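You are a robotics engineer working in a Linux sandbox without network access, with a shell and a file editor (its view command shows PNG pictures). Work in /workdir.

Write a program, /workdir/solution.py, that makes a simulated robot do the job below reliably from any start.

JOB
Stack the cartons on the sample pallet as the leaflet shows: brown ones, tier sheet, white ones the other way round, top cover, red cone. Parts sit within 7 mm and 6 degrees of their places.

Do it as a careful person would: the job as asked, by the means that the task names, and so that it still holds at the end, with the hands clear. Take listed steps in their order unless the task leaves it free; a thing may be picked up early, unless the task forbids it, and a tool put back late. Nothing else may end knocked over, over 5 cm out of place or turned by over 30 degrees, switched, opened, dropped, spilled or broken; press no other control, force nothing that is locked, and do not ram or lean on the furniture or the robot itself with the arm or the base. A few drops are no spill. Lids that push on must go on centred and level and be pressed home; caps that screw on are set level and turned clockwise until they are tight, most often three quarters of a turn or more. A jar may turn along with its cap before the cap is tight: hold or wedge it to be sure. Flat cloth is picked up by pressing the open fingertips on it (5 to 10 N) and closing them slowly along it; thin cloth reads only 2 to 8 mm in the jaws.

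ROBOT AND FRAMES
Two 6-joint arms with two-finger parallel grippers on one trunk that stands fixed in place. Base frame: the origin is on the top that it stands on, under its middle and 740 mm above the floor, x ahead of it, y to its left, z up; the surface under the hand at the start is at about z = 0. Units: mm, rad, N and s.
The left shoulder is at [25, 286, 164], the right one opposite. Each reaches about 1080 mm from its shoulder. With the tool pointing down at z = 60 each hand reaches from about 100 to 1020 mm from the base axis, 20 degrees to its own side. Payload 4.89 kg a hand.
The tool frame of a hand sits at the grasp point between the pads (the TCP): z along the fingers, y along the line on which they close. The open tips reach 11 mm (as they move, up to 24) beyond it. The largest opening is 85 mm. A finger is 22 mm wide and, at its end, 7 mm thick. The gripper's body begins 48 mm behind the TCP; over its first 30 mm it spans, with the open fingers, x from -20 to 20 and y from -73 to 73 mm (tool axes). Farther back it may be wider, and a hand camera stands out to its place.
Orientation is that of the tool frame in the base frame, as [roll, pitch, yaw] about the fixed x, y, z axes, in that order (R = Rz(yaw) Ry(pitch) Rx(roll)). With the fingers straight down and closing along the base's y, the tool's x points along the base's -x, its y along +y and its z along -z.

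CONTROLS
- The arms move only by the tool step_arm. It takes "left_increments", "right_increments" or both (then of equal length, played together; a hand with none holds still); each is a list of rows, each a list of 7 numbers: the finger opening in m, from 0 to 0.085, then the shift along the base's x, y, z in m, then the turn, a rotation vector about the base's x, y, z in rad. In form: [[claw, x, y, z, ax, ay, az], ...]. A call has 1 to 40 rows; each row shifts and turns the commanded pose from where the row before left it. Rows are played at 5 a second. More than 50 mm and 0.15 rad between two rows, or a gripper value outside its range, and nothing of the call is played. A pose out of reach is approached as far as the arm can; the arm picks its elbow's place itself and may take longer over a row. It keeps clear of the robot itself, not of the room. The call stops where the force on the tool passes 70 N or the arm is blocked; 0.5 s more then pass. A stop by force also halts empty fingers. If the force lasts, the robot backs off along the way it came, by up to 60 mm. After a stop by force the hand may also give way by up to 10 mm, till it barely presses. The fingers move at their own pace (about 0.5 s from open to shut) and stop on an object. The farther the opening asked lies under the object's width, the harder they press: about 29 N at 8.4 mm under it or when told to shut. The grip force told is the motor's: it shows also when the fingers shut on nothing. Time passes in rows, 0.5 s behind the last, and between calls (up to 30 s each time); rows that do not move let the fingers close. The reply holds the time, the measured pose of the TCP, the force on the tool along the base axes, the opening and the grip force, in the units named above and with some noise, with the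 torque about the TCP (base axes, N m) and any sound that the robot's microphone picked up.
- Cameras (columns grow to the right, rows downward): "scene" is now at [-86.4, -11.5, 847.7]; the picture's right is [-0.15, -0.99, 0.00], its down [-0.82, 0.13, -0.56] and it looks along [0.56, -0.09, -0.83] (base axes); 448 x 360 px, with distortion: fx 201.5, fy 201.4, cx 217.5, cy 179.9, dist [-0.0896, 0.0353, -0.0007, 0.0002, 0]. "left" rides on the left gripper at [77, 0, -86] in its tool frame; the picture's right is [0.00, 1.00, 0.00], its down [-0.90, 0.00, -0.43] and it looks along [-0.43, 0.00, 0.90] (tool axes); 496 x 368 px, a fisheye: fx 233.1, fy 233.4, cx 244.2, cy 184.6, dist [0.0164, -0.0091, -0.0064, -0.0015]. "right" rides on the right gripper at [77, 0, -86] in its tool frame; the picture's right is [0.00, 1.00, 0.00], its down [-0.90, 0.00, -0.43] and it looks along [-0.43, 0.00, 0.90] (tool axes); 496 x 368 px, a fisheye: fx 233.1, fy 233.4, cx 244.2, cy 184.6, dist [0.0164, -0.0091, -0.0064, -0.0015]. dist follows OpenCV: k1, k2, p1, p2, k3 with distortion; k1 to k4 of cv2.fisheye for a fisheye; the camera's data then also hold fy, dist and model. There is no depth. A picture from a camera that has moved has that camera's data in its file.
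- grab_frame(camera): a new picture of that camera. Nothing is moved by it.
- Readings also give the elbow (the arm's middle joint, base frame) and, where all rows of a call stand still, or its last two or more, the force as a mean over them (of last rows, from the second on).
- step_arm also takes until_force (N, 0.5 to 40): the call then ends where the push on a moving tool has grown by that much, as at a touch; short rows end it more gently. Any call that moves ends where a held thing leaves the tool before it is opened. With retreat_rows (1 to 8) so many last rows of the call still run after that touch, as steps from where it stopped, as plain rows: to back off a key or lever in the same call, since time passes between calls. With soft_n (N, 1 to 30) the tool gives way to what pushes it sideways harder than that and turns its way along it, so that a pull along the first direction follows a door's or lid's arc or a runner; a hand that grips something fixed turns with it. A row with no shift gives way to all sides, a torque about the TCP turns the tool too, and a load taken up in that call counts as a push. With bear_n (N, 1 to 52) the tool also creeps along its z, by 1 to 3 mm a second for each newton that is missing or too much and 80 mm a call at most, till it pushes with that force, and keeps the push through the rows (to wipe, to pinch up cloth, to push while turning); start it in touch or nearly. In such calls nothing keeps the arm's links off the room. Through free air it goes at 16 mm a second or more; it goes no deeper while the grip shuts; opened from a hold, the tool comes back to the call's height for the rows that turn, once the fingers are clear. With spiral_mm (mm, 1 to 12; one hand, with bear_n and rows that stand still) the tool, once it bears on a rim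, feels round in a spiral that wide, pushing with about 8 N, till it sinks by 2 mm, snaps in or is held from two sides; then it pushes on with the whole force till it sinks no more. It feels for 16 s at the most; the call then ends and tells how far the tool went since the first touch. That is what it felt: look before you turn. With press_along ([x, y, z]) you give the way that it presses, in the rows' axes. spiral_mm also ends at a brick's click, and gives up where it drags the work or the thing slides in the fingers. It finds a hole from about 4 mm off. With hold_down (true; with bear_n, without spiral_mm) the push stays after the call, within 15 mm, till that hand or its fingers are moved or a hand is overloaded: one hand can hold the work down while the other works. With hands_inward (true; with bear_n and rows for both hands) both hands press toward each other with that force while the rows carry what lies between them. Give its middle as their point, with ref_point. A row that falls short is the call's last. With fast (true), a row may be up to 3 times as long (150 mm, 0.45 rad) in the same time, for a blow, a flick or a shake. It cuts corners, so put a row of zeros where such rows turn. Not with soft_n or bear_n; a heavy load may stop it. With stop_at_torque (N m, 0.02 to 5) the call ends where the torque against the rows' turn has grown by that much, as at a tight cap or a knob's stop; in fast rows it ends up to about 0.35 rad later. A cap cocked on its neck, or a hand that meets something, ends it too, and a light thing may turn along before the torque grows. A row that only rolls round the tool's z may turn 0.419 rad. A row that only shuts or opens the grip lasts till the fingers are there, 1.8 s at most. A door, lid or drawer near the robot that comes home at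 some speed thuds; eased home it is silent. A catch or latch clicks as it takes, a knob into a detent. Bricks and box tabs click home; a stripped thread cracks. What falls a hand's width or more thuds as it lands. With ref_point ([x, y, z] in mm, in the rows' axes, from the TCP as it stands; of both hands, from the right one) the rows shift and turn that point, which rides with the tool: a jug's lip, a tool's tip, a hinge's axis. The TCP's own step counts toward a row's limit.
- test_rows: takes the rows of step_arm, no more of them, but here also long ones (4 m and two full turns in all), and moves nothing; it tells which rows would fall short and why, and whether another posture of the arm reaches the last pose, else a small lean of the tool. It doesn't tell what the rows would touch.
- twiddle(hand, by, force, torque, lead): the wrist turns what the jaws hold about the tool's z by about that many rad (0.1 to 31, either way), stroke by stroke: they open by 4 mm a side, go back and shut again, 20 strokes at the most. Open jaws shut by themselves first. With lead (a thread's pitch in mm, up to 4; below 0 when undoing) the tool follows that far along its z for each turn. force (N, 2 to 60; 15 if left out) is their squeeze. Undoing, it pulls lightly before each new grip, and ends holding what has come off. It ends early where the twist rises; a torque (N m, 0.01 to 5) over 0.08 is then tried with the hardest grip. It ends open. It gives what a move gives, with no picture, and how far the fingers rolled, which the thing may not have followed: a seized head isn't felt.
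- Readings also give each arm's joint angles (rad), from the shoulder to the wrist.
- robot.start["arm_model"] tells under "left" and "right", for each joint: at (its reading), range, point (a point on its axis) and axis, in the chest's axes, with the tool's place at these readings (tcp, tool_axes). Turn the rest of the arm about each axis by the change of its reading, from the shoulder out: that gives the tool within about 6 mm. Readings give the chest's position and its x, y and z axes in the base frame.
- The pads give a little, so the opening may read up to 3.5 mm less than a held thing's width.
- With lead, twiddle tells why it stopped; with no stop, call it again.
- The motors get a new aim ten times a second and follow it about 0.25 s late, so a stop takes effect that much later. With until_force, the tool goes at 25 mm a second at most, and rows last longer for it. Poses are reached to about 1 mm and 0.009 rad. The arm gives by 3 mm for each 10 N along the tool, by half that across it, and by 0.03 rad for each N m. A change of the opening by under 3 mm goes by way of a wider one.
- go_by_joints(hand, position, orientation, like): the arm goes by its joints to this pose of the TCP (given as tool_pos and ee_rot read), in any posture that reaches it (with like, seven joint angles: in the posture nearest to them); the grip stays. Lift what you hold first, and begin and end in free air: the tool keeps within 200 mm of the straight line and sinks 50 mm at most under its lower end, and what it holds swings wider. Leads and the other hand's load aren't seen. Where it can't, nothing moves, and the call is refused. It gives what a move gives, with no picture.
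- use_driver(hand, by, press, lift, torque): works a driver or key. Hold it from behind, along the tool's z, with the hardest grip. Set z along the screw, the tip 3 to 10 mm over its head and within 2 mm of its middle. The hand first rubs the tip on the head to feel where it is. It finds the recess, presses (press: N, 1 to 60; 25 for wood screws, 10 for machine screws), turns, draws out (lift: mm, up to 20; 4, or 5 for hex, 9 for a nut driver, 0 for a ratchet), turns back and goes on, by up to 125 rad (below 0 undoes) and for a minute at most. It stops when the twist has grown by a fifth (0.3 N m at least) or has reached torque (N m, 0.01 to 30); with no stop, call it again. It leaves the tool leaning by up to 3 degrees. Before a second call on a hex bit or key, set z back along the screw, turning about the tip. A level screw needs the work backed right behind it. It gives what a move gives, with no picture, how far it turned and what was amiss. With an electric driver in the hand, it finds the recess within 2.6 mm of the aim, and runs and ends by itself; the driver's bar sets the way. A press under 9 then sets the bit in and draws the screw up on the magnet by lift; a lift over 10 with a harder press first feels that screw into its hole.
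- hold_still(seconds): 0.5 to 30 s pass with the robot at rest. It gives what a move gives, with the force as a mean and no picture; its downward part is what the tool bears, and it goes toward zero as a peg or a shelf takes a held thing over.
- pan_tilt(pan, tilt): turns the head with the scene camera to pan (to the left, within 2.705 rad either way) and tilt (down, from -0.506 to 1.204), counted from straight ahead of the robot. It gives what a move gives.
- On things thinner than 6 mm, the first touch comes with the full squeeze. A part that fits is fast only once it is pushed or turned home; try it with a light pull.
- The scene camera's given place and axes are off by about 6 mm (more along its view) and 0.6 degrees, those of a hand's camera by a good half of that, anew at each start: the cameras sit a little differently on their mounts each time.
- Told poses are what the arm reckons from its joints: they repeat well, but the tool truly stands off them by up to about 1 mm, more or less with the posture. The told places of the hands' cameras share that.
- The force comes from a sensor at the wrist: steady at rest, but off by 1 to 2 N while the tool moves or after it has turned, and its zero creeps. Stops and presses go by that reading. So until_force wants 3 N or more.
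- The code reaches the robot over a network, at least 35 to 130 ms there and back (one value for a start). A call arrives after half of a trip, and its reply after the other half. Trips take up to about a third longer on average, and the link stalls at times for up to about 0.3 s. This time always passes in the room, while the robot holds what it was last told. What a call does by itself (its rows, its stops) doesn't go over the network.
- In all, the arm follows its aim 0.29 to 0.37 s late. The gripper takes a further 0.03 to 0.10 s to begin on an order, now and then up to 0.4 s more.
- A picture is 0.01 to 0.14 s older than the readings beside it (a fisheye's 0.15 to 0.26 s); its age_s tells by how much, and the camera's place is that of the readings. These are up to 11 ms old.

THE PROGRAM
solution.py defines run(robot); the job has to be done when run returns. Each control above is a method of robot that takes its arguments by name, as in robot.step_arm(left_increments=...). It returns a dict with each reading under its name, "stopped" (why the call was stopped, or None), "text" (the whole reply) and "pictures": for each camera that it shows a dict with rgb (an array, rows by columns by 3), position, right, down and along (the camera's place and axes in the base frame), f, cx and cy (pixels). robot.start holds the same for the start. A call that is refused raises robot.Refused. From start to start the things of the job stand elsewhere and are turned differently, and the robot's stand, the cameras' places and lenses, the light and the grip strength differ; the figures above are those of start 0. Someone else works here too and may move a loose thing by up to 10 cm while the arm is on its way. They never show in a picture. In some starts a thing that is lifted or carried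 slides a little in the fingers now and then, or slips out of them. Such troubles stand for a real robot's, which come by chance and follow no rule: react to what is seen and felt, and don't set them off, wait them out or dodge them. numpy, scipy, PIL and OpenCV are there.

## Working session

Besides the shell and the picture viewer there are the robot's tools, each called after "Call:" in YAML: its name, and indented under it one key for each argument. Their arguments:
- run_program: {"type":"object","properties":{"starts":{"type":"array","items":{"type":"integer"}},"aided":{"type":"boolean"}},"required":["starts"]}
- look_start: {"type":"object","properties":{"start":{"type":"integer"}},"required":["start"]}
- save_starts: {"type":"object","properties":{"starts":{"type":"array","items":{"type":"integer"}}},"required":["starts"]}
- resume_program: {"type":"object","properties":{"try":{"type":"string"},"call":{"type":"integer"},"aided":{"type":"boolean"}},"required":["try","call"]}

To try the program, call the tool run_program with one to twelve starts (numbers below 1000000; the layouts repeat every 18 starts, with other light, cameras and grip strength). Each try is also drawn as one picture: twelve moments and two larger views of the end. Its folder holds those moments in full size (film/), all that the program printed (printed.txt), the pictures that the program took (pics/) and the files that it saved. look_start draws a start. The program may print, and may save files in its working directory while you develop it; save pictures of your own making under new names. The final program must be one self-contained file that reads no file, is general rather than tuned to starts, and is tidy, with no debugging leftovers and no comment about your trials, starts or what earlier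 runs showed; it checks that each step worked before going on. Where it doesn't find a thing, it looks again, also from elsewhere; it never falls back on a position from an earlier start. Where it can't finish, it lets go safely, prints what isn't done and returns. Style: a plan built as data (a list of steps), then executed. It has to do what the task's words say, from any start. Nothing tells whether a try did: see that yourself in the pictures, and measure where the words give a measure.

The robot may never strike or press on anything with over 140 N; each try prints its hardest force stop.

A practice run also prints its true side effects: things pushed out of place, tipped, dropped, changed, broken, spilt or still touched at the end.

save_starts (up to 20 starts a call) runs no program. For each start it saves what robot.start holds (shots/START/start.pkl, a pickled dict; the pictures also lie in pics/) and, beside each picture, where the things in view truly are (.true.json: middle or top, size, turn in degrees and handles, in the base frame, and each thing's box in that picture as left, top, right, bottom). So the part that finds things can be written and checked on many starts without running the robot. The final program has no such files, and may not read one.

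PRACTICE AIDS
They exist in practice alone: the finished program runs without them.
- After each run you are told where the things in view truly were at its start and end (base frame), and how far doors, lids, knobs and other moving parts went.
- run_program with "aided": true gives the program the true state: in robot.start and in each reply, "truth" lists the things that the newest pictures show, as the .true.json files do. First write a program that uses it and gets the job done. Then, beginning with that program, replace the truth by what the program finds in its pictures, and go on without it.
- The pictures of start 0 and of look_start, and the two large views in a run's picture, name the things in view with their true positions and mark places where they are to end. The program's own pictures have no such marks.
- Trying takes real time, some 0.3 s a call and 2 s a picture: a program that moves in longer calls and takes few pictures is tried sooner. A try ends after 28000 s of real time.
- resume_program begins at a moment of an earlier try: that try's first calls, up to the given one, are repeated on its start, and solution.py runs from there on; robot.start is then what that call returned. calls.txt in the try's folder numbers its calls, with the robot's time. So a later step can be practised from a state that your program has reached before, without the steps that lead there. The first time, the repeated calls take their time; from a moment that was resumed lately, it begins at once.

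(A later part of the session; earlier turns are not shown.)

```bash
cd /workdir && sed -n 420,780p solution.py
```

```text
        moved, errors = apply(state), [0.3 * state]
        for view, (points, pixel, normal, offsets) in zip(views, matches):
            shifts = ((view.project(transform(moved, points)) - pixel) * normal).sum(1)
            errors.append(np.nan_to_num(shifts - offsets))
        return np.concatenate(errors)

    best = np.zeros(len(slack))
    for reach in (4, 3, 2, 1.5):
        matches = [view.find_edges(shape, guess, reach) for view, guess in zip(views, guesses)]
        best = least_squares(misfit, best, args=(matches,), loss="cauchy", f_scale=reach / 3, max_nfev=len(slack) + 2).x
        guesses = [apply(best)] * len(views)
    return guesses[0]


def triangulate(shape, spot, views, scope=(220, 220, 160, PI, 0.7, 0.7)):
    """Looks round a spot for things at any height and tilt: scattered poses climb toward what all views bear out."""
    sketch = replace(shape, edges=shape.edges[::len(shape.edges) // 100 + 1])

    def colour(poses, spots=slice(None)):
        return np.mean([view.colour_match(shape, poses, spots) for view in views], 0)

    def merit(poses, step):
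        contrast = np.mean([view.contrast(sketch, poses, 0.8 * step) for view in views], 0)
        return (contrast + 0.4 * colour(poses)) * (tilt_of(poses) < 0.85)

    scatter = RANDOM.uniform([-1, -1, 0, -1, -1, -1], 1, (800000, 6)) * scope
    scatter[:, [2, 4, 5]] *= np.sqrt(RANDOM.random((len(scatter), 3)))
    poses = frame(*spot[:2, 3], max(shape.size[2], 0)) @ frame(*scatter.T)
    poses = poses[colour(poses, slice(1)) > 0.62]
    poses = poses[colour(poses) > 0.68][:30000]
    if len(poses) == 0:
        return []
    poses = poses[np.argsort(-merit(poses, 10))]
    best_of_patch = np.unique(poses[:, :2, 3] // 12, axis=0, return_index=True)[1]
    poses = poses[np.sort(best_of_patch)[:250]]
    stride = np.r_[0.6, 0.6, 0.5, np.array([1.2, 2, 1.5]) / norm(shape.size)]
    for step in (9, 8, 7, 6, 5, 4, 3, 2.5):
        jolts = np.r_[np.zeros((1, 6)), RANDOM.normal(0, step * stride, (30, 6))]
        jolted = poses[:, None] @ frame(*jolts.T)
        merits = merit(jolted.reshape(-1, 4, 4), step).reshape(len(poses), -1)
        poses, merits = jolted[np.arange(len(poses)), merits.argmax(1)], merits.max(1)
    found = []
    corners = transform(poses, shape.corners())
    while len(found) < 16 and merits.max() > 0:
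        best = merits.argmax()
        for guess in poses[best] @ frames(yaw=np.arange(0, shape.symmetry, PI)):
            pose = fit(shape, [guess] * len(views), views, FREE)
            verdicts = [view.judge(shape, pose) for view in views]
            found.append(Sighting(shape, pose, np.mean([verdict.support for verdict in verdicts])))
            merits[norm(corners - transform(guess, shape.corners()), axis=2).max(1) < 20] = 0
    return found


# ------------------------------------------------------------------------------------------------ moving

RIGHT_REST = frame(230, -262, 520, -0.5, 0, -0.2)


class Arm:
    def __init__(self, robot, side, way_out, lookouts):
        self.robot, self.side = robot, side
        self.way_out = way_out  # poses that lead from over the work to the arm's rest
        self.lookouts = lookouts  # poses from which its camera sees its part of the table
        self.base = np.add(robot.start["arm_model"][side]["point"][0], robot.start["chest position"])[:2]
        self.mount = frame()
        self.calibrated = False
        self.claw = 85
        self.read(robot.start)

    def read(self, reply):
        self.pose = frame(*reply[f"{self.side}_tool_pos"])
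        self.pose[:3, :3] = Rotation.from_euler("xyz", reply[f"{self.side}_ee_rot"]).as_matrix() * [-1, 1, -1]
        self.opening = reply[f"{self.side}_opening"]

    def holds(self):
        return self.opening > self.claw + 1.5

    def reaches(self, pose):
        """Whether the arm can work at a pose, clear of the right hand at rest or of the leaflet held aside."""
        x, y = pose[:2, 3] - self.base
        clear = norm((pose - RIGHT_REST)[:2, 3]) > 190 if self.side == "left" else y < x
        return clear and np.hypot(x, y) < 830

    def bearing(self, pose):
        """The yaw of the hand at a place when the wrist is in the middle of its range."""
        x, y = pose[:2, 3] - self.base
        return np.arctan2(y, x) + np.sign(self.base[1]) * np.arcsin(min(1, 134 / np.hypot(x, y)))

    def facing(self, pose, symmetry):
        """Of the poses that look like this one, that which needs the least turn of the wrist."""
        turn = yaw_of(pose) - self.bearing(pose)
        return pose @ frame(yaw=wrap(turn, symmetry) - turn)

    def coordinates(self, pose):
        yaw, roll, pitch = Rotation.from_matrix(pose[:3, :3]).as_euler("ZXY")
        return np.r_[pose[:3, 3], self.bearing(pose) + wrap(yaw - self.bearing(pose)), roll, pitch]

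    def play(self, poses, pace, **options):
        """Takes the hand through the poses in straight lines and lets it settle; tells why it stopped, if it did."""
        path = [self.pose]
        for pose in poses:
            start, end = self.coordinates(path[-1]), self.coordinates(pose)
            count = int(max(norm((end - start)[:3]) / pace, np.abs(end - start)[3:].sum() / 0.14)) + 1
            path += list(frame(*np.linspace(start, end, count + 1)[1:].T))
        path = np.array(path + 2 * path[-1:])
        turns = Rotation.from_matrix((path[1:] @ inv(path[:-1]))[:, :3, :3]).as_rotvec()
        rows = np.c_[np.full(len(turns), self.claw / 1000), np.diff(path[:, :3, 3], axis=0) / 1000, turns].tolist()
        for first in range(0, len(rows), 40):
            try:
                reply = self.robot.step_arm(**{f"{self.side}_increments": rows[first:first + 40]}, **options)
            except self.robot.Refused as refusal:
                raise Upset(refusal) from refusal
            self.read(reply)
            if reply["stopped"]:
                return reply["stopped"]
        return None

    def move(self, *poses, claw=None, pace=40):
        if claw is not None:
            self.claw = claw
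        stopped = self.play(poses, pace)
        if stopped or (poses and distance(self.pose, poses[-1]) > 15):
            raise Upset(stopped or f"the {self.side} hand does not get to its goal")

    def rise(self, height, claw=None):
        self.move(at_height(self.pose, max(height, self.pose[2, 3])), claw=claw, pace=25)

    def feel(self, pose, force):
        """Goes slowly toward a pose; tells whether the hand touched something on the way."""
        return bool(self.play([pose], 40, until_force=force))

    def let_go(self, claw, retreat):
        """Opens the fingers and draws them straight back."""
        self.move(claw=claw)
        self.move(self.pose @ frame(z=retreat), pace=20)

    def look(self, *poses, **options):
        self.move(*poses, **options)
        picture = self.robot.grab_frame(camera=self.side)["pictures"][self.side]
        return View(picture, self.pose, self.opening, self.mount)


class LeafletKeeper:
    """Lets the left hand hold the leaflet out of the way by its top edge."""

    HANDLE = frame(-54, 0, 264, -PI / 2, PI / 6) @ frame(z=-8, pitch=-0.45)
    DOORWAY = frame(380, 100, 360, -1.2)
    ASIDE = frame(200, 30)
    BERTH = 112  # from the axis of the other arm, whose base would catch the stand as it rises

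    def __init__(self, arm, other):
        self.arm, self.other = arm, other
        self.pose = None  # where it was last seen or taken
        self.home = None
        self.away = False  # whether it has yet to be set back
        self.in_hand = False
        self.lift = 58

    def find(self):
        poses = frames(np.arange(100, 360, 5), np.arange(-450, 150, 5), 0, around(0.4, 0.025))
        views = []
        for lookout in frames([420, 490], [-150, -250, -20], 330, pitch=0.35):
            views.append(self.arm.look(lookout, claw=85))
            found = views[-1].sightings(LEAFLET, poses, 5, 4)
            if len(views) > 2:
                found += triangulate(LEAFLET, frame(230, -150), views[-3:], (110, 280, 60, 0.5, 0.2, 0.5))
            seen = max(found, key=lambda seen: seen.support, default=Sighting(LEAFLET, None))
            if seen.support > 0.8 - 0.04 * len(views):
                self.pose = seen.pose
                return
        raise Upset("the leaflet is not to be seen")

    def drawn_out(self, pose):
        """The nearest pose from which the leaflet can be lifted straight up."""
        axis, half = (self.other.base - pose[:2, 3]) @ pose[:2, :2], np.divide(LEAFLET.size[:2], 2)
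        gap = np.clip(axis, -half, half) - axis
        return pose @ frame(*gap * max(0, self.BERTH / max(norm(gap), 1) - 1))

    def route(self, start, end):
        ends = [[*pose[:2, 3], 0, yaw_of(pose)] for pose in (start, end)]
        return np.array([self.drawn_out(frame(*place)) for place in np.linspace(*ends, 10)])

    def carry(self, goal):
        route = self.route(self.arm.pose @ inv(self.HANDLE), goal)
        self.arm.move(*frame(z=self.lift) @ route @ self.HANDLE, pace=20)

    def grasp(self):
        handle = self.pose @ self.HANDLE
        self.away = self.in_hand = True
        self.arm.move(self.DOORWAY, handle @ frame(z=90), claw=LEAFLET.grip.opening)
        self.arm.feel(handle, 8)
        self.arm.move(claw=LEAFLET.grip.closing)
        if not self.arm.holds():
            raise Upset("the fingers missed the leaflet")
        self.arm.move(*frame(z=[3, self.lift]) @ self.drawn_out(self.pose) @ self.HANDLE, pace=12)

    def let_go(self):
        self.arm.let_go(LEAFLET.grip.opening, 90)
        self.arm.move(self.DOORWAY)
        self.in_hand = False

    def hold_aside(self, things):
        """Lifts the leaflet high enough to pass over the things in its way and takes it aside."""
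        self.find()
        if self.home is None:
            self.home = self.pose
        way = Sighting(LEAFLET, self.route(self.pose, self.ASIDE))
        for thing in things:
            if way.contains(transform(thing.pose, thing.shape.corners()), 15).any():
                self.lift = max(self.lift, thing.pose[2, 3] + 35)
        self.grasp()
        self.carry(self.ASIDE)
        self.pose = frame(z=self.lift) @ self.ASIDE

    def set_back(self):
        self.arm.move()
        for regrasp in (False, True, True):
            if regrasp:
                self.grasp()
            if self.arm.holds():
                self.carry(self.home)
                self.arm.feel(frame(z=-2) @ self.drawn_out(self.home) @ self.HANDLE, 6)
                self.arm.feel(at_height(self.home @ self.HANDLE, self.arm.pose[2, 3] + 2), 6)
            if self.in_hand:
                self.let_go()
            self.find()
            if distance(self.pose, self.home) < 35 and abs(yaw_of(self.pose) - yaw_of(self.home)) < 0.25:
                self.away = False
                return
        raise Upset("the leaflet is not back in its place")


# ------------------------------------------------------------------------------------------------ the job

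HEADROOM = 38  # under a carried thing: enough for it to slide down in the fingers on the way
TIPPING = 1.0  # the lean of the hand at which a toppled thing falls onto its next face
MAX_ATTEMPTS = 12
SLIDES = frames(around(18, 1.5), 0, np.arange(-24, 5, 2), pitch=around(0.48, 0.04))


@dataclass(eq=False)
class Step:
    """Put a thing of this shape at this place on the pallet."""

    name: str
    shape: Shape
    place: np.ndarray  # of the thing's top, in the frame of the pallet
    neighbour: "Step" = None  # the step whose carton lies alongside
    attempts: int = 0
    laid: bool = False  # whether the thing has been set down there
    done: bool = False  # whether it has been seen to sit right


def make_plan(gap=3.5):
    """Two pinwheels of opposite hand. Each is laid so that only its last carton has a neighbour alongside."""
    along, across = (50 + gap) / 2, (110 + gap) / 2

    def tier(shape, hand, height):
        places = frames(yaw=hand * PI / 2 * np.arange(1, 5)) @ frame(-along, hand * across, height)
        steps = [Step(f"{shape.name} {number}", shape, place) for number, place in enumerate(places, 1)]
        for step, following in zip(steps, steps[1:] + steps[:1]):
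            step.neighbour = following
        return steps

    return [*tier(BROWN, -1, 55),
            Step(SHEET.name, SHEET, frame(z=59)),
            *tier(WHITE, 1, 114),
            Step(COVER.name, COVER, frame(z=117)),
            Step(CONE.name, CONE, frame(z=187))]


class Stacker:
    """Carries out a plan with one arm at a time."""

    def __init__(self, robot, plan):
        self.plan = plan
        self.left = Arm(robot, "left", [frame(380, 400, 330)], frames(510, [320, 50, -200], 360))
        self.right = Arm(robot, "right", [frame(410, -245, 390), RIGHT_REST], frames(510, [-300, -560], 360))
        self.arm = self.left
        self.leaflet = LeafletKeeper(self.left, self.right)
        self.deck = None  # the pose of the pallet
        self.loose = []  # sightings of the things that are still to be stacked
        self.snags = []  # poses on the way to which the fingers met something
        self.way_back = None  # the pose in which the hand can set down what it holds

    # ---- keeping track of things

    def stack_height(self):
        return PALLET.size[2] + max((step.place[2, 3] for step in self.plan if step.laid), default=0)

    def stacked(self):
        return [Sighting(step.shape, self.deck @ step.place) for step in self.plan if step.done]

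    def note(self, sightings):
        """Updates the loose things: keeps the newest and best sighting of each spot, unless its thing is stacked."""
        known = self.stacked()
        count = len(known)
        for seen in sorted(sightings, key=lambda seen: (seen.evidence, seen.support), reverse=True) + self.loose:
            if not any(seen.overlaps(other) for other in known if other.shape.name == seen.shape.name):
                known.append(seen)
        self.loose = known[count:]

    def hide_leaflet(self, views):
        """Its drawings must not be taken for the things themselves."""
        for view in views:
            view.hide(transform(self.leaflet.pose, LEAFLET.edges[:, POINT]))

    def calibrate(self, shape, height, views):
        """Finds a flat thing and, by viewing it from several sides, how the camera really sits on the hand."""
        arm = self.arm
        seen = max((seen for view in views for seen in view.search(shape, height)),
                   key=lambda seen: seen.evidence, default=Sighting(shape, None))
        if seen.support < 0.5:
            raise Upset(f"the {shape.name} is not to be seen")
        close = [arm.look(frame(*seen.pose[:2, 3], z, arm.bearing(seen.pose) + turn) @ frame(ahead))
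                 for turn, ahead, z in ((-1.6, 40, 170), (0, 0, 260), (1.6, 40, 170))]
        pose = seen.pose
        for _ in range(2):  # only a corrected camera tells one slat of the pallet from the next for certain
            guess = max((view.locate(shape, pose, 60) for view in close), key=lambda seen: seen.evidence).pose
            apparent = {view: view.locate(shape, guess, 24) for view in close + views}
            usable = [view for view in apparent if view in close or apparent[view].support > 0.4]
            pose = fit(shape, [apparent[view].pose for view in usable], usable, np.r_[LEVEL, MOUNT])
            mount = inv(close[0].told) @ close[0].pose
            for view in views:
                view.pose = view.told @ mount
        if min(view.judge(shape, pose).support for view in close) < 0.8:
            raise Upset(f"the views of the {shape.name} disagree")
        arm.mount = mount
        return pose

    def survey(self):
        """Searches the working arm's part of the table for all that is still to be stacked."""
        arm = self.arm
        arm.rise(self.stack_height() + 60, claw=85)
        views = [arm.look(lookout) for lookout in arm.lookouts]
        if not arm.calibrated and arm is self.left:
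            deck = self.calibrate(PALLET, 36, views)
            self.deck = deck @ frame(yaw=wrap(yaw_of(deck), PI) - yaw_of(deck))
            self.leaflet.find()
        elif not arm.calibrated:
            self.calibrate(SHEET, 22, views)
        arm.calibrated = True
        self.hide_leaflet(views)
        found = [seen for shape in {step.shape for step in self.plan if not step.done} for view in views
                 for seen in view.search(shape, 22 if shape is SHEET else shape.size[2])]
        self.note([seen for seen in found if seen.support > (0.5 if seen.shape is CONE else 0.68)
                   and distance(seen.pose, self.deck) > 110 and seen.pose[0, 3] > 240])

    def scrutinise(self, shape, spot):
        """Looks round a spot from three sides for things of a shape, however they may lie."""
        arm = self.arm
        over = frame(np.clip(spot[0, 3], 450, 620), spot[1, 3], max(self.stack_height() + 140, 250))
        arm.rise(self.stack_height() + 80, claw=85)
        views = [arm.look(over @ frame(yaw=arm.bearing(over) + turn) @ frame(-20)) for turn in (-1.6, 0, 1.6)]
        self.hide_leaflet(views)
        found = [seen for form in (shape.in_full(), *shape.toppled) for seen in triangulate(form, over, views)]
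        self.note([seen for seen in found if seen.support > 0.6])

    def sits_right(self, step, seen):
        place, tolerance = self.deck @ step.place, min(3.5 + step.attempts / 2, 6)
        turn = np.degrees(wrap(yaw_of(seen.pose) - yaw_of(place), step.shape.symmetry))
```

```bash
cd /workdir && sed -n 780,1100p solution.py
```

```text
        turn = np.degrees(wrap(yaw_of(seen.pose) - yaw_of(place), step.shape.symmetry))
        upright = seen.shape.name == step.shape.name and seen.shape.foot is None and tilt_of(seen.pose) < 0.05
        return seen.support > 0.5 and upright and distance(seen.pose, place) < tolerance and abs(turn) < tolerance - 1

    def inspect(self, shape):
        """Looks at what has been laid of a tier; a thing that is out of place counts as loose again."""
        laid = [step for step in self.plan if step.shape is shape and step.laid]
        arm, height = self.arm, self.stack_height()
        rim = np.abs(transform(laid[0].place, shape.corners())[:, :2]).max()
        arm.rise(height + 45)
        view = arm.look(frame(*self.deck[:2, 3], height + 100, yaw_of(arm.pose)) @ frame(rim - 48), claw=85)
        for step in laid:
            step.done = self.sits_right(step, view.locate(shape, self.deck @ step.place, 40))
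        if not all(step.done for step in laid):
            self.scrutinise(shape, self.deck)
            for step in laid:
                step.done = step.done or any(self.sits_right(step, seen) for seen in self.loose)
        self.note([])

    def clearing(self, thing):
        """Finds a bare patch of the mat; returns the pose in which to set a thing down there, tipped if toppled."""
        arm, shape = self.arm, thing.shape
        views = [arm.look(lookout, claw=85) for lookout in arm.lookouts]
        spots = frames(np.arange(420, 600, 20), arm.base[1] + around(300, 20))
        bareness = np.max([view.colour_match(BARE_MAT, spots) for view in views], 0)
        pose = spots[np.argmax(bareness - distance(spots, thing.pose) / 50000)]
        pose = pose @ frame(yaw=arm.bearing(pose))
        if shape.foot is None:
            return at_height(pose, shape.size[2])
        pose = pose @ frame(-30, pitch=TIPPING - shape.grip.lean) @ frame(yaw=-shape.foot)
        return at_height(pose, -transform(pose, shape.edges[:, POINT])[:, 2].min())

    # ---- sharing the work between the arms

    def engage(self, arm):
        """Makes room for an arm to work."""
        if arm is self.left:
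            if self.arm is self.right:
                self.retire()
            if self.leaflet.away:
                self.leaflet.set_back()
        elif self.arm is self.left:
            self.left.rise(260)
            self.leaflet.hold_aside(self.loose)
            self.arm = arm
            arm.move(arm.way_out[0])

    def retire(self):
        self.arm.rise(max(self.stack_height() + 60, 200))
        self.arm.move(*self.arm.way_out)
        self.arm = self.left

    def choose(self, shape):
        """The loose thing of a shape that lies uppermost or nearest to the pallet, with its arm made ready."""

        def within_reach(arm):
            return [seen for seen in self.loose if seen.shape.name == shape.name and arm.reaches(seen.pose)]

        def urgency(seen):
            return 10 * seen.pose[2, 3] + 400 * seen.support - distance(seen.pose, self.deck)

        for lost in (False, True):
            for arm in sorted((self.left, self.right), key=lambda arm: arm is not self.arm):
                if lost or not arm.calibrated:
                    self.engage(arm)
                    self.survey()
                for spot in arm.lookouts[np.argsort(distance(arm.lookouts, self.deck))]:
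                    if lost and not within_reach(self.left) + within_reach(self.right):
                        self.scrutinise(shape, spot)
                if within_reach(arm):
                    self.engage(arm)
                    return max(within_reach(arm), key=urgency)
        raise Upset(f"no {shape.name} is to be seen")

    # ---- handling a thing

    def collisions(self, points, margin):
        """How many of the points lie in the things that are known to stand about."""
        others = [Sighting(PALLET, self.deck), *self.stacked(), *self.loose]
        return sum(other.contains(points, margin).sum() for other in others)

    def crowding(self, thing, hold, margin=0):
        """How much is in the way of the hand that takes this hold of a thing."""
        hand, camera = thing.pose @ inv(hold), grid([-95, -60], [-20, 20], 70)
        points = np.concatenate([*hand_parts(thing.shape.grip.opening), camera])
        snagged = any(distance(hand, snag) < 30 and hand[:3, 1] @ snag[:3, 1] > 0.7 for snag in self.snags)
        return self.collisions(transform(hand @ frames(z=[6, 20, 35, 50]), points), margin) + snagged

    def easiest(self, thing, holds):
        """Of a thing's poses in the hand, that in which the hand keeps clear of other things and turns least."""

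        def trouble(hold):
            hand = thing.pose @ inv(hold)
            turn = wrap(yaw_of(hand) - self.arm.bearing(thing.pose))
            return 3 * self.crowding(thing, hold, 2) + (turn / 2.4) ** 12 + abs(hold[0, 3]) / 40

        return min(holds.reshape(-1, 4, 4), key=trouble)

    def pick(self, thing, hold):
        """Closes in on a thing, looking again on the way, and lifts it. hold is its pose in the hand."""
        arm, shape, pose = self.arm, thing.shape, thing.pose

        def hand(standoff):
            return pose @ inv(hold) @ frame(z=standoff)

        height = self.stack_height() + 60
        arm.rise(height)
        view = arm.look(at_height(hand(120), max(hand(120)[2, 3], height)), hand(120), claw=85)
        for look in range(4):
            seen = view.locate(shape, pose, 40)
            if seen.support < 0.55:
                raise Upset(f"the {shape.name} is not where it was")
            shift, pose = distance(seen.pose, pose), seen.pose
            if look and shift < 5:
                break
            view = arm.look(hand(45), claw=shape.grip.opening)
        arm.move(hand(35))
        arm.feel(hand(0), 8)
        if distance(arm.pose, hand(0)) > 14:
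            self.snags.extend(hand(0) @ frames(yaw=[0, PI]))
            raise Upset(f"the fingers met something at the {shape.name}")
        arm.move(claw=shape.grip.closing)
        if not arm.holds() or abs(arm.opening - shape.grip.width) > 4:
            arm.let_go(shape.grip.opening, 45)
            raise Upset(f"the fingers missed the {shape.name}")
        arm.rise(arm.pose[2, 3] + 85)

    def check_hold(self, shape, hold):
        """The pose in the hand of a thing that was last known to have this one and may have slid since."""
        arm = self.arm
        if not arm.holds():
            raise Upset(f"the {shape.name} has slipped out")
        if shape is CONE:
            return at_height(hold, (arm.opening - shape.grip.width) / CONE_TAPER - shape.grip.height)
        view = arm.look()
        seen = view.best(shape.in_full(), view.hand @ hold, view.hand @ SLIDES @ hold, 1.5, HELD)
        if seen.support < 0.45:
            raise Upset(f"the {shape.name} hangs askew in the hand")
        return inv(view.hand) @ seen.pose

    def carry(self, goal, below):
        """Takes a held thing, which reaches so far below the TCP, over the stack or past it."""
        arm = self.arm
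        height = max(self.stack_height(), 55) + HEADROOM + below
        start, end = arm.coordinates(arm.pose), arm.coordinates(goal)
        climbed = frame(*start + (end - start) * max(0, 1 - 230 / (norm((end - start)[:2]) + 1)))
        arm.move(at_height(climbed, height), at_height(goal, height), pace=30)

    def lay(self, step, place, hold):
        """Sets the held thing down at its place, allowing for how it slides in the fingers."""
        arm, shape = self.arm, step.shape
        goal = place @ inv(hold)
        hold = self.check_hold(shape, hold)
        self.carry(goal, -transform(hold, shape.corners())[:, 2].min())
        above = arm.pose[2, 3]
        for nudge in frame([0, -2, -2, 2, 2], [0, -2, 2, -2, 2]):
            hold = self.check_hold(shape, hold)
            goal = place @ nudge @ inv(hold)
            arm.move(at_height(goal, above))
            touched = arm.feel(frame(z=-10) @ goal, 5)
            if touched and arm.pose[2, 3] < goal[2, 3] + 7:
                arm.move(claw=shape.grip.opening)
                step.laid = True
                return
            arm.rise(above)
        raise Upset(f"the {shape.name} does not go down into its place")

    def set_down(self):
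        """Puts the held thing on the table."""
        arm = self.arm
        self.carry(self.way_back, self.way_back[2, 3] + 25)
        arm.feel(frame(z=-10) @ self.way_back, 5)
        arm.let_go(min(arm.opening + 14, 85), 60)

    def drag(self, thing, hold):
        """Draws a thing that lies too close to others for this hold into the clear with the fingertips."""

        def trouble(shift):
            moved = replace(thing, pose=frame(*shift) @ thing.pose)
            footprint = transform(moved.pose, thing.shape.edges[:, POINT]) * [1, 1, 0] + [0, 0, 20]
            return self.crowding(moved, hold, 8) + self.collisions(footprint, 0) + (norm(shift) + shift[0]) / 100

        arm = self.arm
        shift = min(transform(frames(yaw=around(PI, PI / 8)), grid([20, 35, 50], 0, 0)).reshape(-1, 3), key=trouble)
        touch = thing.pose @ inv(self.easiest(thing, inv(frames(yaw=around(PI, PI / 8), pitch=-0.25))))
        touch = frame(*-shift / norm(shift) * thing.shape.grip.width / 4) @ touch  # pressed at the rear, it won't tip
        above = at_height(touch, max(self.stack_height(), touch[2, 3]) + 60)
        arm.move(at_height(above, arm.pose[2, 3]), above, claw=8)
        arm.feel(touch, 6)
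        arm.play([frame(*shift) @ arm.pose], 5, bear_n=6)
        arm.rise(above[2, 3])

    def stack(self, step):
        """Fetches a thing and lays it in its place. One that is hemmed in or toppled is only put right."""
        thing = self.choose(step.shape)
        self.loose.remove(thing)
        arm, shape = self.arm, thing.shape
        place = arm.facing(self.deck @ step.place, step.shape.symmetry)
        # Beside a neighbour, a finger finds room only in the hollow of the pinwheel, off the carton's middle.
        offsets = np.array([12 * step.neighbour.done, 24, 36] if step.neighbour and shape.foot != 0 else 0)
        holds = frames(-offsets * (inv(place) @ self.deck @ step.place)[0, 0]) @ shape.grip.hold()
        turns = frames(yaw=np.arange(0, 2 * PI, PI if shape.foot else shape.symmetry))
        hold = self.easiest(thing, holds[:, None] @ turns)
        on_pallet = np.abs((inv(self.deck) @ thing.pose)[:2, 3]).max() < 95
        if step.attempts > 1 and not on_pallet and self.crowding(thing, hold):
            self.drag(thing, hold)
            self.scrutinise(step.shape, thing.pose)
        elif shape.foot is not None:
            self.way_back = self.clearing(thing) @ inv(hold)
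            self.pick(thing, hold)
            self.set_down()
            self.scrutinise(step.shape, self.way_back)
        else:
            squared = hold @ frame(yaw=-yaw_of(hold))
            spot = self.clearing(thing) if on_pallet or tilt_of(thing.pose) > 0.06 else thing.pose
            self.way_back = arm.facing(spot, shape.symmetry) @ inv(squared)
            self.pick(thing, hold)
            self.lay(step, place, squared)
            self.inspect(step.shape)

    def free_hand(self):
        """Sets down whatever the working hand still holds and lifts it clear."""
        self.engage(self.arm)
        if self.arm.holds():
            self.set_down()
        self.arm.rise(max(self.stack_height() + 60, 160))

    def recover(self, step):
        """Looks at how things stand around the hand and on the pallet after an upset."""
        self.free_hand()
        if self.arm.calibrated:
            spot = self.arm.pose
            if any(other.laid for other in self.plan if other.shape is step.shape):
                self.inspect(step.shape)
            self.scrutinise(step.shape, spot)

    def begin(self):
        self.right.rise(400)
        self.right.move(RIGHT_REST)

    def finish(self):
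        self.free_hand()
        self.engage(self.left)
        self.retire()

    def execute(self):
        attempt(self.begin)
        in_order = True
        while (step := next((step for step in self.plan if not step.done), None)) and step.attempts < MAX_ATTEMPTS:
            step.attempts += 1
            in_order = attempt(self.stack if in_order else self.recover, step)
        any(attempt(self.finish) for _ in range(4))


def attempt(action, *arguments):
    """Tells whether the action went as planned."""
    try:
        action(*arguments)
    except Upset as upset:
        print("Upset:", upset)
        return False
    return True


def run(robot):
    stacker = Stacker(robot, make_plan())
    stacker.execute()
    undone = [step.name for step in stacker.plan if not step.done] + ["setting the leaflet back"] * stacker.leaflet.away
    print("Not done: " + ", ".join(undone) if undone else "Done: the pallet is stacked.")
```

Call:
run_program:
  starts: [116,117,118,119,120,121,122,123,124,125,126,127]

```text
start 116: the program ran to its end; ended at 551 s after 287 calls; force stops 0; side effects: none; picture: runs/031_start116/film.png
truly, at the start (base frame, mm): pourer carton middle [674.0, -378.0, 28.0], turned -154.0 degrees; pourer carton middle [639.0, 26.0, 28.0], turned 4.0 degrees; pourer carton middle [381.0, -202.0, 28.0], turned 81.0 degrees; pourer carton middle [630.0, 106.0, 28.0], turned 176.0 degrees; seal carton middle [703.0, 218.0, 28.0], turned -65.0 degrees; seal carton middle [668.0, -475.0, 28.0], turned -177.0 degrees; seal carton middle [536.0, 302.0, 28.0], turned -121.0 degrees; seal carton middle [507.0, -546.0, 28.0], turned 6.0 degrees; small tier sheet middle [465.0, -385.0, 20.0], turned 90.0 degrees; top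 cover middle [442.0, 67.0, 12.0], turned 85.0 degrees; warning cone middle [399.0, 215.0, 35.0], turned -76.0 degrees; sample pallet middle [520.0, -150.0, 18.0], turned 90.0 degrees
truly, at the end (base frame, mm): pourer carton middle [493.0, -205.0, 64.0], turned -180.0 degrees; pourer carton middle [463.0, -123.0, 64.0], turned -90.0 degrees; seal carton middle [465.0, -176.0, 123.0], turned -90.0 degrees; seal carton middle [493.0, -93.0, 123.0], turned 180.0 degrees; seal carton middle [547.0, -205.0, 123.0], turned 0.0 degrees; small tier sheet middle [520.0, -149.0, 93.0], turned 90.0 degrees; top cover middle [519.0, -150.0, 142.0], turned 90.0 degrees; warning cone middle [520.0, -150.0, 188.0], turned -90.0 degrees
Upset: the white carton is not where it was
Done: the pallet is stacked.

start 117: the program ran to its end; ended at 623 s after 297 calls; force stops 0; side effects: none; picture: runs/031_start117/film.png
truly, at the start (base frame, mm): pourer carton middle [637.0, -318.0, 28.0], turned 178.0 degrees; pourer carton middle [683.0, -157.0, 28.0], turned -86.0 degrees; pourer carton middle [642.0, -398.0, 28.0], turned 169.0 degrees; pourer carton middle [657.0, 23.0, 28.0], turned 55.0 degrees; seal carton middle [644.0, 148.0, 28.0], turned -5.0 degrees; seal carton middle [673.0, -490.0, 28.0], turned 172.0 degrees; seal carton middle [691.0, 307.0, 28.0], turned -62.0 degrees; seal carton middle [473.0, -527.0, 28.0], turned 3.0 degrees; small tier sheet middle [465.0, -385.0, 20.0], turned 90.0 degrees; top cover middle [349.0, 86.0, 12.0], turned -97.0 degrees; warning cone middle [520.0, 312.0, 35.0], turned -143.0 degrees; sample pallet middle [520.0, -150.0, 18.0], turned 90.0 degrees
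truly, at the end (base frame, mm): pourer carton middle [494.0, -205.0, 64.0], turned -180.0 degrees; pourer carton middle [464.0, -122.0, 64.0], turned -90.0 degrees; seal carton middle [465.0, -176.0, 123.0], turned 90.0 degrees; seal carton middle [547.0, -205.0, 123.0], turned 1.0 degrees; seal carton middle [493.0, -93.0, 123.0], turned 0.0 degrees; small tier sheet middle [522.0, -149.0, 93.0], turned 90.0 degrees; top cover middle [521.0, -150.0, 142.0], turned -90.0 degrees; warning cone middle [519.0, -150.0, 188.0], turned -180.0 degrees; leaflet middle [219.0, -246.0, 133.0], turned 92.0 degrees
Upset: the white carton is not where it was
Upset: the white carton is not where it was
Done: the pallet is stacked.

start 118: the program ran to its end; ended at 549 s after 283 calls; force stops 0; side effects: none; picture: runs/031_start118/film.png
truly, at the start (base frame, mm): pourer carton middle [675.0, -290.0, 28.0], turned 83.0 degrees; pourer carton middle [683.0, -147.0, 28.0], turned 106.0 degrees; pourer carton middle [657.0, -482.0, 28.0], turned -177.0 degrees; pourer carton middle [639.0, 13.0, 28.0], turned 168.0 degrees; seal carton middle [659.0, 115.0, 28.0], turned -174.0 degrees; seal carton middle [641.0, -675.0, 28.0], turned -38.0 degrees; seal carton middle [675.0, 202.0, 28.0], turned 171.0 degrees; seal carton middle [511.0, -617.0, 28.0], turned 83.0 degrees; small tier sheet middle [465.0, -435.0, 20.0], turned 90.0 degrees; top cover middle [381.0, 227.0, 12.0], turned 4.0 degrees; warning cone middle [532.0, 157.0, 35.0], turned 133.0 degrees; sample pallet middle [520.0, -200.0, 18.0], turned 90.0 degrees; leaflet middle [256.0, -164.0, 133.0], turned 88.0 degrees
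truly, at the end (base frame, mm): pourer carton middle [546.0, -143.0, 64.0], turned 180.0 degrees; pourer carton middle [491.0, -256.0, 64.0], turned 180.0 degrees; pourer carton middle [463.0, -173.0, 64.0], turned 90.0 degrees; seal carton middle [463.0, -226.0, 123.0], turned -90.0 degrees; seal carton middle [493.0, -144.0, 123.0], turned -180.0 degrees; seal carton middle [546.0, -256.0, 123.0], turned 179.0 degrees; small tier sheet middle [520.0, -200.0, 93.0], turned 90.0 degrees; top cover middle [520.0, -200.0, 142.0], turned 90.0 degrees; warning cone middle [520.0, -199.0, 188.0], turned -180.0 degrees
Upset: the brown carton is not where it was
Done: the pallet is stacked.

start 119: the program ran to its end; ended at 505 s after 267 calls; force stops 0; side effects: none; picture: runs/031_start119/film.png
truly, at the start (base frame, mm): pourer carton middle [554.0, -690.0, 28.0], turned 154.0 degrees; pourer carton middle [657.0, -205.0, 28.0], turned -101.0 degrees; pourer carton middle [434.0, -593.0, 28.0], turned 3.0 degrees; pourer carton middle [665.0, 8.0, 28.0], turned 116.0 degrees; seal carton middle [556.0, 180.0, 28.0], turned 179.0 degrees; seal carton middle [608.0, -474.0, 28.0], turned 84.0 degrees; seal carton middle [641.0, 353.0, 28.0], turned -175.0 degrees; seal carton middle [671.0, -711.0, 28.0], turned 104.0 degrees; small tier sheet middle [465.0, -435.0, 20.0], turned 90.0 degrees; top cover middle [438.0, 20.0, 12.0], turned 162.0 degrees; warning cone middle [389.0, 184.0, 35.0], turned 88.0 degrees; sample pallet middle [520.0, -200.0, 18.0], turned 90.0 degrees; leaflet middle [181.0, -96.0, 133.0], turned 96.0 degrees
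truly, at the end (base frame, mm): pourer carton middle [494.0, -256.0, 64.0], turned -180.0 degrees; pourer carton middle [547.0, -142.0, 64.0], turned 180.0 degrees; pourer carton middle [464.0, -172.0, 64.0], turned 90.0 degrees; seal carton middle [464.0, -226.0, 123.0], turned -89.0 degrees; seal carton middle [494.0, -143.0, 123.0], turned 180.0 degrees; seal carton middle [546.0, -255.0, 123.0], turned -180.0 degrees; small tier sheet middle [520.0, -199.0, 93.0], turned 90.0 degrees; top cover middle [521.0, -200.0, 142.0], turned -90.0 degrees; warning cone middle [519.0, -199.0, 188.0], turned 90.0 degrees
Done: the pallet is stacked.

start 120: the program ran to its end; ended at 189 s after 94 calls; force stops 0; side effects: load leaflet is still touched; picture: runs/031_start120/film.png
truly, at the start (base frame, mm): pourer carton middle [689.0, -231.0, 28.0], turned -170.0 degrees; pourer carton middle [677.0, -121.0, 28.0], turned 81.0 degrees; pourer carton middle [666.0, -361.0, 28.0], turned -92.0 degrees; pourer carton middle [669.0, 96.0, 28.0], turned 173.0 degrees; seal carton middle [644.0, 215.0, 28.0], turned -172.0 degrees; seal carton middle [643.0, -467.0, 28.0], turned 171.0 degrees; seal carton middle [678.0, -7.0, 28.0], turned -15.0 degrees; seal carton middle [473.0, -551.0, 28.0], turned 21.0 degrees; small tier sheet middle [465.0, -385.0, 20.0], turned 90.0 degrees; top cover middle [398.0, 262.0, 12.0], turned 41.0 degrees; warning cone middle [646.0, 318.0, 35.0], turned 10.0 degrees; clipboard middle [120.0, -650.0, 9.0], turned 96.0 degrees
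truly, at the end (base frame, mm): pourer carton middle [689.0, -231.0, 28.0], turned -170.0 degrees; pourer carton middle [462.0, -123.0, 64.0], turned 90.0 degrees; pourer carton middle [666.0, -361.0, 28.0], turned -92.0 degrees; pourer carton middle [546.0, -93.0, 64.0], turned 180.0 degrees; seal carton middle [644.0, 215.0, 28.0], turned -172.0 degrees; seal carton middle [643.0, -467.0, 28.0], turned 171.0 degrees; seal carton middle [678.0, -7.0, 28.0], turned -15.0 degrees; seal carton middle [473.0, -551.0, 28.0], turned 21.0 degrees; small tier sheet middle [465.0, -385.0, 20.0], turned 90.0 degrees; top cover middle [398.0, 262.0, 12.0], turned 41.0 degrees; warning cone middle [646.0, 318.0, 35.0], turned 10.0 degrees; leaflet middle [199.0, 29.0, 191.0], turned 90.0 degrees; calculator middle [70.0, 270.0, 10.0], turned 78.0 degrees; clipboard middle [120.0, -650.0, 9.0], turned 96.0 degrees
Upset: the right hand does not get to its goal
Upset: the right hand does not get to its goal
Upset: the right hand does not get to its goal
Upset: the right hand does not get to its goal
Upset: the right hand does not get to its goal
Upset: the right hand does not get to its goal
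Upset: the right hand does not get to its goal
Upset: the right hand does not get to its goal
Upset: the right hand does not get to its goal
Upset: the right hand does not get to its goal
Upset: the right hand does not get to its goal
Not done: brown carton 3, brown carton 4, tier sheet, white carton 1, white carton 2, white carton 3, white carton 4, top cover, red cone, setting the leaflet back

start 121: the program ran to its end; ended at 504 s after 267 calls; force stops 0; side effects: none; picture: runs/031_start121/film.png
truly, at the start (base frame, mm): pourer carton middle [691.0, -267.0, 28.0], turned -97.0 degrees; pourer carton middle [687.0, -74.0, 28.0], turned 81.0 degrees; pourer carton middle [454.0, -552.0, 28.0], turned 37.0 degrees; pourer carton middle [653.0, 100.0, 28.0], turned -104.0 degrees; seal carton middle [571.0, 403.0, 28.0], turned -15.0 degrees; seal carton middle [645.0, -467.0, 28.0], turned -169.0 degrees; seal carton middle [649.0, 268.0, 28.0], turned 157.0 degrees; seal carton middle [631.0, -606.0, 28.0], turned -25.0 degrees; small tier sheet middle [465.0, -385.0, 20.0], turned 90.0 degrees; top cover middle [462.0, 77.0, 12.0], turned 25.0 degrees; warning cone middle [370.0, 331.0, 35.0], turned -95.0 degrees; sample pallet middle [520.0, -150.0, 18.0], turned 90.0 degrees; leaflet middle [193.0, -82.0, 133.0], turned 84.0 degrees
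truly, at the end (base frame, mm): pourer carton middle [463.0, -123.0, 64.0], turned 90.0 degrees; pourer carton middle [493.0, -207.0, 64.0], turned 0.0 degrees; seal carton middle [493.0, -94.0, 123.0], turned 0.0 degrees; seal carton middle [464.0, -176.0, 123.0], turned -90.0 degrees; seal carton middle [547.0, -206.0, 123.0], turned 0.0 degrees; small tier sheet middle [521.0, -150.0, 93.0], turned 90.0 degrees; top cover middle [519.0, -150.0, 142.0], turned 90.0 degrees; warning cone middle [519.0, -149.0, 188.0], turned -90.0 degrees
Done: the pallet is stacked.

start 122: the program ran to its end; ended at 558 s after 284 calls; force stops 0; side effects: none; picture: runs/031_start122/film.png
truly, at the start (base frame, mm): pourer carton middle [637.0, -296.0, 28.0], turned -178.0 degrees; pourer carton middle [610.0, 29.0, 28.0], turned -94.0 degrees; pourer carton middle [628.0, -649.0, 28.0], turned 155.0 degrees; pourer carton middle [667.0, -153.0, 28.0], turned -93.0 degrees; seal carton middle [655.0, 137.0, 28.0], turned 170.0 degrees; seal carton middle [629.0, -419.0, 28.0], turned 136.0 degrees; seal carton middle [558.0, 322.0, 28.0], turned 3.0 degrees; seal carton middle [512.0, -595.0, 28.0], turned -91.0 degrees; small tier sheet middle [465.0, -385.0, 20.0], turned 90.0 degrees; top cover middle [454.0, 74.0, 12.0], turned -171.0 degrees; warning cone middle [664.0, 245.0, 35.0], turned 9.0 degrees; leaflet middle [199.0, -164.0, 133.0], turned 91.0 degrees; sample pallet middle [520.0, -150.0, 18.0], turned 90.0 degrees
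truly, at the end (base frame, mm): pourer carton middle [463.0, -124.0, 64.0], turned -90.0 degrees; pourer carton middle [493.0, -208.0, 64.0], turned -180.0 degrees; seal carton middle [547.0, -207.0, 123.0], turned -180.0 degrees; seal carton middle [464.0, -178.0, 123.0], turned -90.0 degrees; seal carton middle [493.0, -94.0, 123.0], turned 0.0 degrees; small tier sheet middle [520.0, -151.0, 93.0], turned 90.0 degrees; top cover middle [521.0, -150.0, 142.0], turned -90.0 degrees; warning cone middle [521.0, -150.0, 188.0], turned 0.0 degrees; leaflet middle [205.0, -165.0, 133.0], turned 91.0 degrees
Upset: stopped in row 6 (right hand): the held thing left the tool; the commanded pose is now the measured one
Done: the pallet is stacked.

start 123: the program ran to its end; ended at 526 s after 267 calls; force stops 0; side effects: none; picture: runs/031_start123/film.png
truly, at the start (base frame, mm): pourer carton middle [681.0, -271.0, 28.0], turned 107.0 degrees; pourer carton middle [675.0, -124.0, 28.0], turned 101.0 degrees; pourer carton middle [660.0, -402.0, 28.0], turned -170.0 degrees; pourer carton middle [687.0, 272.0, 28.0], turned -2.0 degrees; seal carton middle [624.0, 182.0, 28.0], turned 178.0 degrees; seal carton middle [662.0, -613.0, 28.0], turned 95.0 degrees; seal carton middle [574.0, 380.0, 28.0], turned -70.0 degrees; seal carton middle [410.0, -625.0, 28.0], turned -111.0 degrees; small tier sheet middle [465.0, -385.0, 20.0], turned 90.0 degrees; top cover middle [465.0, 85.0, 12.0], turned 90.0 degrees; warning cone middle [440.0, 291.0, 35.0], turned -76.0 degrees; sample pallet middle [520.0, -150.0, 18.0], turned 90.0 degrees; leaflet middle [248.0, -91.0, 133.0], turned 88.0 degrees
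truly, at the end (base frame, mm): pourer carton middle [463.0, -123.0, 64.0], turned 90.0 degrees; pourer carton middle [493.0, -208.0, 64.0], turned 180.0 degrees; seal carton middle [547.0, -208.0, 123.0], turned -180.0 degrees; seal carton middle [492.0, -94.0, 123.0], turned 0.0 degrees; seal carton middle [464.0, -178.0, 123.0], turned 90.0 degrees; small tier sheet middle [521.0, -152.0, 93.0], turned 90.0 degrees; top cover middle [519.0, -150.0, 142.0], turned 90.0 degrees; warning cone middle [519.0, -150.0, 188.0], turned -90.0 degrees
Done: the pallet is stacked.

start 124: the program ran to its end; ended at 658 s after 299 calls; force stops 0; side effects: none; picture: runs/031_start124/film.png
truly, at the start (base frame, mm): pourer carton middle [619.0, -319.0, 28.0], turned -179.0 degrees; pourer carton middle [716.0, -195.0, 28.0], turned -95.0 degrees; pourer carton middle [662.0, -388.0, 28.0], turned -177.0 degrees; pourer carton middle [674.0, -20.0, 28.0], turned 66.0 degrees; seal carton middle [649.0, 194.0, 28.0], turned -178.0 degrees; seal carton middle [699.0, -491.0, 28.0], turned 88.0 degrees; seal carton middle [594.0, 285.0, 28.0], turned -6.0 degrees; seal carton middle [475.0, -546.0, 28.0], turned -36.0 degrees; small tier sheet middle [465.0, -385.0, 20.0], turned 90.0 degrees; top cover middle [460.0, 112.0, 12.0], turned 27.0 degrees; warning cone middle [639.0, 95.0, 35.0], turned -106.0 degrees; leaflet middle [195.0, -140.0, 133.0], turned 88.0 degrees; sample pallet middle [520.0, -150.0, 18.0], turned 90.0 degrees
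truly, at the end (base frame, mm): pourer carton middle [493.0, -207.0, 64.0], turned 180.0 degrees; pourer carton middle [464.0, -123.0, 64.0], turned 90.0 degrees; seal carton middle [493.0, -93.0, 123.0], turned 180.0 degrees; seal carton middle [464.0, -177.0, 123.0], turned -90.0 degrees; seal carton middle [546.0, -206.0, 123.0], turned -1.0 degrees; small tier sheet middle [520.0, -150.0, 93.0], turned 90.0 degrees; top cover middle [521.0, -150.0, 142.0], turned 90.0 degrees; warning cone middle [520.0, -150.0, 188.0], turned -90.0 degrees
Done: the pallet is stacked.

start 125: the program ran to its end; ended at 547 s after 283 calls; force stops 0; side effects: none; picture: runs/031_start125/film.png
truly, at the start (base frame, mm): pourer carton middle [655.0, -330.0, 28.0], turned -63.0 degrees; pourer carton middle [666.0, 48.0, 28.0], turned -165.0 degrees; pourer carton middle [469.0, -611.0, 28.0], turned -46.0 degrees; pourer carton middle [672.0, -69.0, 28.0], turned -94.0 degrees; seal carton middle [649.0, 378.0, 28.0], turned -161.0 degrees; seal carton middle [652.0, -503.0, 28.0], turned -172.0 degrees; seal carton middle [658.0, 208.0, 28.0], turned -59.0 degrees; seal carton middle [682.0, -602.0, 28.0], turned 175.0 degrees; small tier sheet middle [465.0, -385.0, 20.0], turned 90.0 degrees; top cover middle [480.0, 80.0, 12.0], turned 179.0 degrees; warning cone middle [434.0, 243.0, 35.0], turned -52.0 degrees; sample pallet middle [520.0, -150.0, 18.0], turned 90.0 degrees
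truly, at the end (base frame, mm): pourer carton middle [493.0, -206.0, 64.0], turned 0.0 degrees; pourer carton middle [464.0, -123.0, 64.0], turned -90.0 degrees; seal carton middle [494.0, -94.0, 123.0], turned 180.0 degrees; seal carton middle [463.0, -177.0, 123.0], turned -90.0 degrees; seal carton middle [546.0, -207.0, 123.0], turned 180.0 degrees; small tier sheet middle [519.0, -150.0, 93.0], turned 89.0 degrees; top cover middle [520.0, -150.0, 142.0], turned -90.0 degrees; warning cone middle [520.0, -150.0, 188.0], turned -90.0 degrees
Upset: the brown carton is not where it was
Done: the pallet is stacked.

start 126: the program ran to its end; ended at 489 s after 267 calls; force stops 0; side effects: none; picture: runs/031_start126/film.png
truly, at the start (base frame, mm): pourer carton middle [681.0, -215.0, 28.0], turned -113.0 degrees; pourer carton middle [643.0, -36.0, 28.0], turned 169.0 degrees; pourer carton middle [632.0, -372.0, 28.0], turned -149.0 degrees; pourer carton middle [657.0, 75.0, 28.0], turned -177.0 degrees; seal carton middle [624.0, 147.0, 28.0], turned -1.0 degrees; seal carton middle [645.0, -499.0, 28.0], turned 44.0 degrees; seal carton middle [597.0, 301.0, 28.0], turned -150.0 degrees; seal carton middle [648.0, -663.0, 28.0], turned -131.0 degrees; small tier sheet middle [465.0, -435.0, 20.0], turned 90.0 degrees; top cover middle [392.0, 40.0, 12.0], turned 171.0 degrees; warning cone middle [350.0, 225.0, 35.0], turned -56.0 degrees; sample pallet middle [520.0, -200.0, 18.0], turned 90.0 degrees; leaflet middle [252.0, -318.0, 133.0], turned 94.0 degrees
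truly, at the end (base frame, mm): pourer carton middle [462.0, -173.0, 64.0], turned 90.0 degrees; pourer carton middle [494.0, -256.0, 64.0], turned -179.0 degrees; seal carton middle [464.0, -226.0, 123.0], turned 90.0 degrees; seal carton middle [493.0, -144.0, 123.0], turned 180.0 degrees; seal carton middle [547.0, -256.0, 123.0], turned -180.0 degrees; small tier sheet middle [521.0, -199.0, 93.0], turned 90.0 degrees; top cover middle [520.0, -200.0, 142.0], turned -90.0 degrees; warning cone middle [520.0, -200.0, 188.0], turned 0.0 degrees; leaflet middle [254.0, -319.0, 133.0], turned 93.0 degrees
Done: the pallet is stacked.

start 127: the program ran to its end; ended at 505 s after 267 calls; force stops 0; side effects: none; picture: runs/031_start127/film.png
truly, at the start (base frame, mm): pourer carton middle [667.0, -325.0, 28.0], turned 0.0 degrees; pourer carton middle [663.0, 9.0, 28.0], turned -175.0 degrees; pourer carton middle [636.0, -405.0, 28.0], turned -176.0 degrees; pourer carton middle [665.0, 96.0, 28.0], turned -173.0 degrees; seal carton middle [651.0, 184.0, 28.0], turned 177.0 degrees; seal carton middle [673.0, -137.0, 28.0], turned 95.0 degrees; seal carton middle [630.0, 358.0, 28.0], turned 124.0 degrees; seal carton middle [592.0, -565.0, 28.0], turned 170.0 degrees; small tier sheet middle [465.0, -385.0, 20.0], turned 90.0 degrees; top cover middle [385.0, 85.0, 12.0], turned 87.0 degrees; warning cone middle [475.0, 241.0, 35.0], turned -122.0 degrees; leaflet middle [228.0, -238.0, 133.0], turned 88.0 degrees; sample pallet middle [520.0, -150.0, 18.0], turned 90.0 degrees
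truly, at the end (base frame, mm): pourer carton middle [463.0, -124.0, 64.0], turned 90.0 degrees; pourer carton middle [494.0, -208.0, 64.0], turned 180.0 degrees; seal carton middle [463.0, -178.0, 123.0], turned 90.0 degrees; seal carton middle [493.0, -93.0, 123.0], turned -180.0 degrees; seal carton middle [547.0, -208.0, 123.0], turned 180.0 degrees; small tier sheet middle [521.0, -151.0, 93.0], turned 90.0 degrees; top cover middle [520.0, -150.0, 142.0], turned 90.0 degrees; warning cone middle [520.0, -151.0, 188.0], turned -90.0 degrees; leaflet middle [227.0, -236.0, 133.0], turned 88.0 degrees
Done: the pallet is stacked.
```

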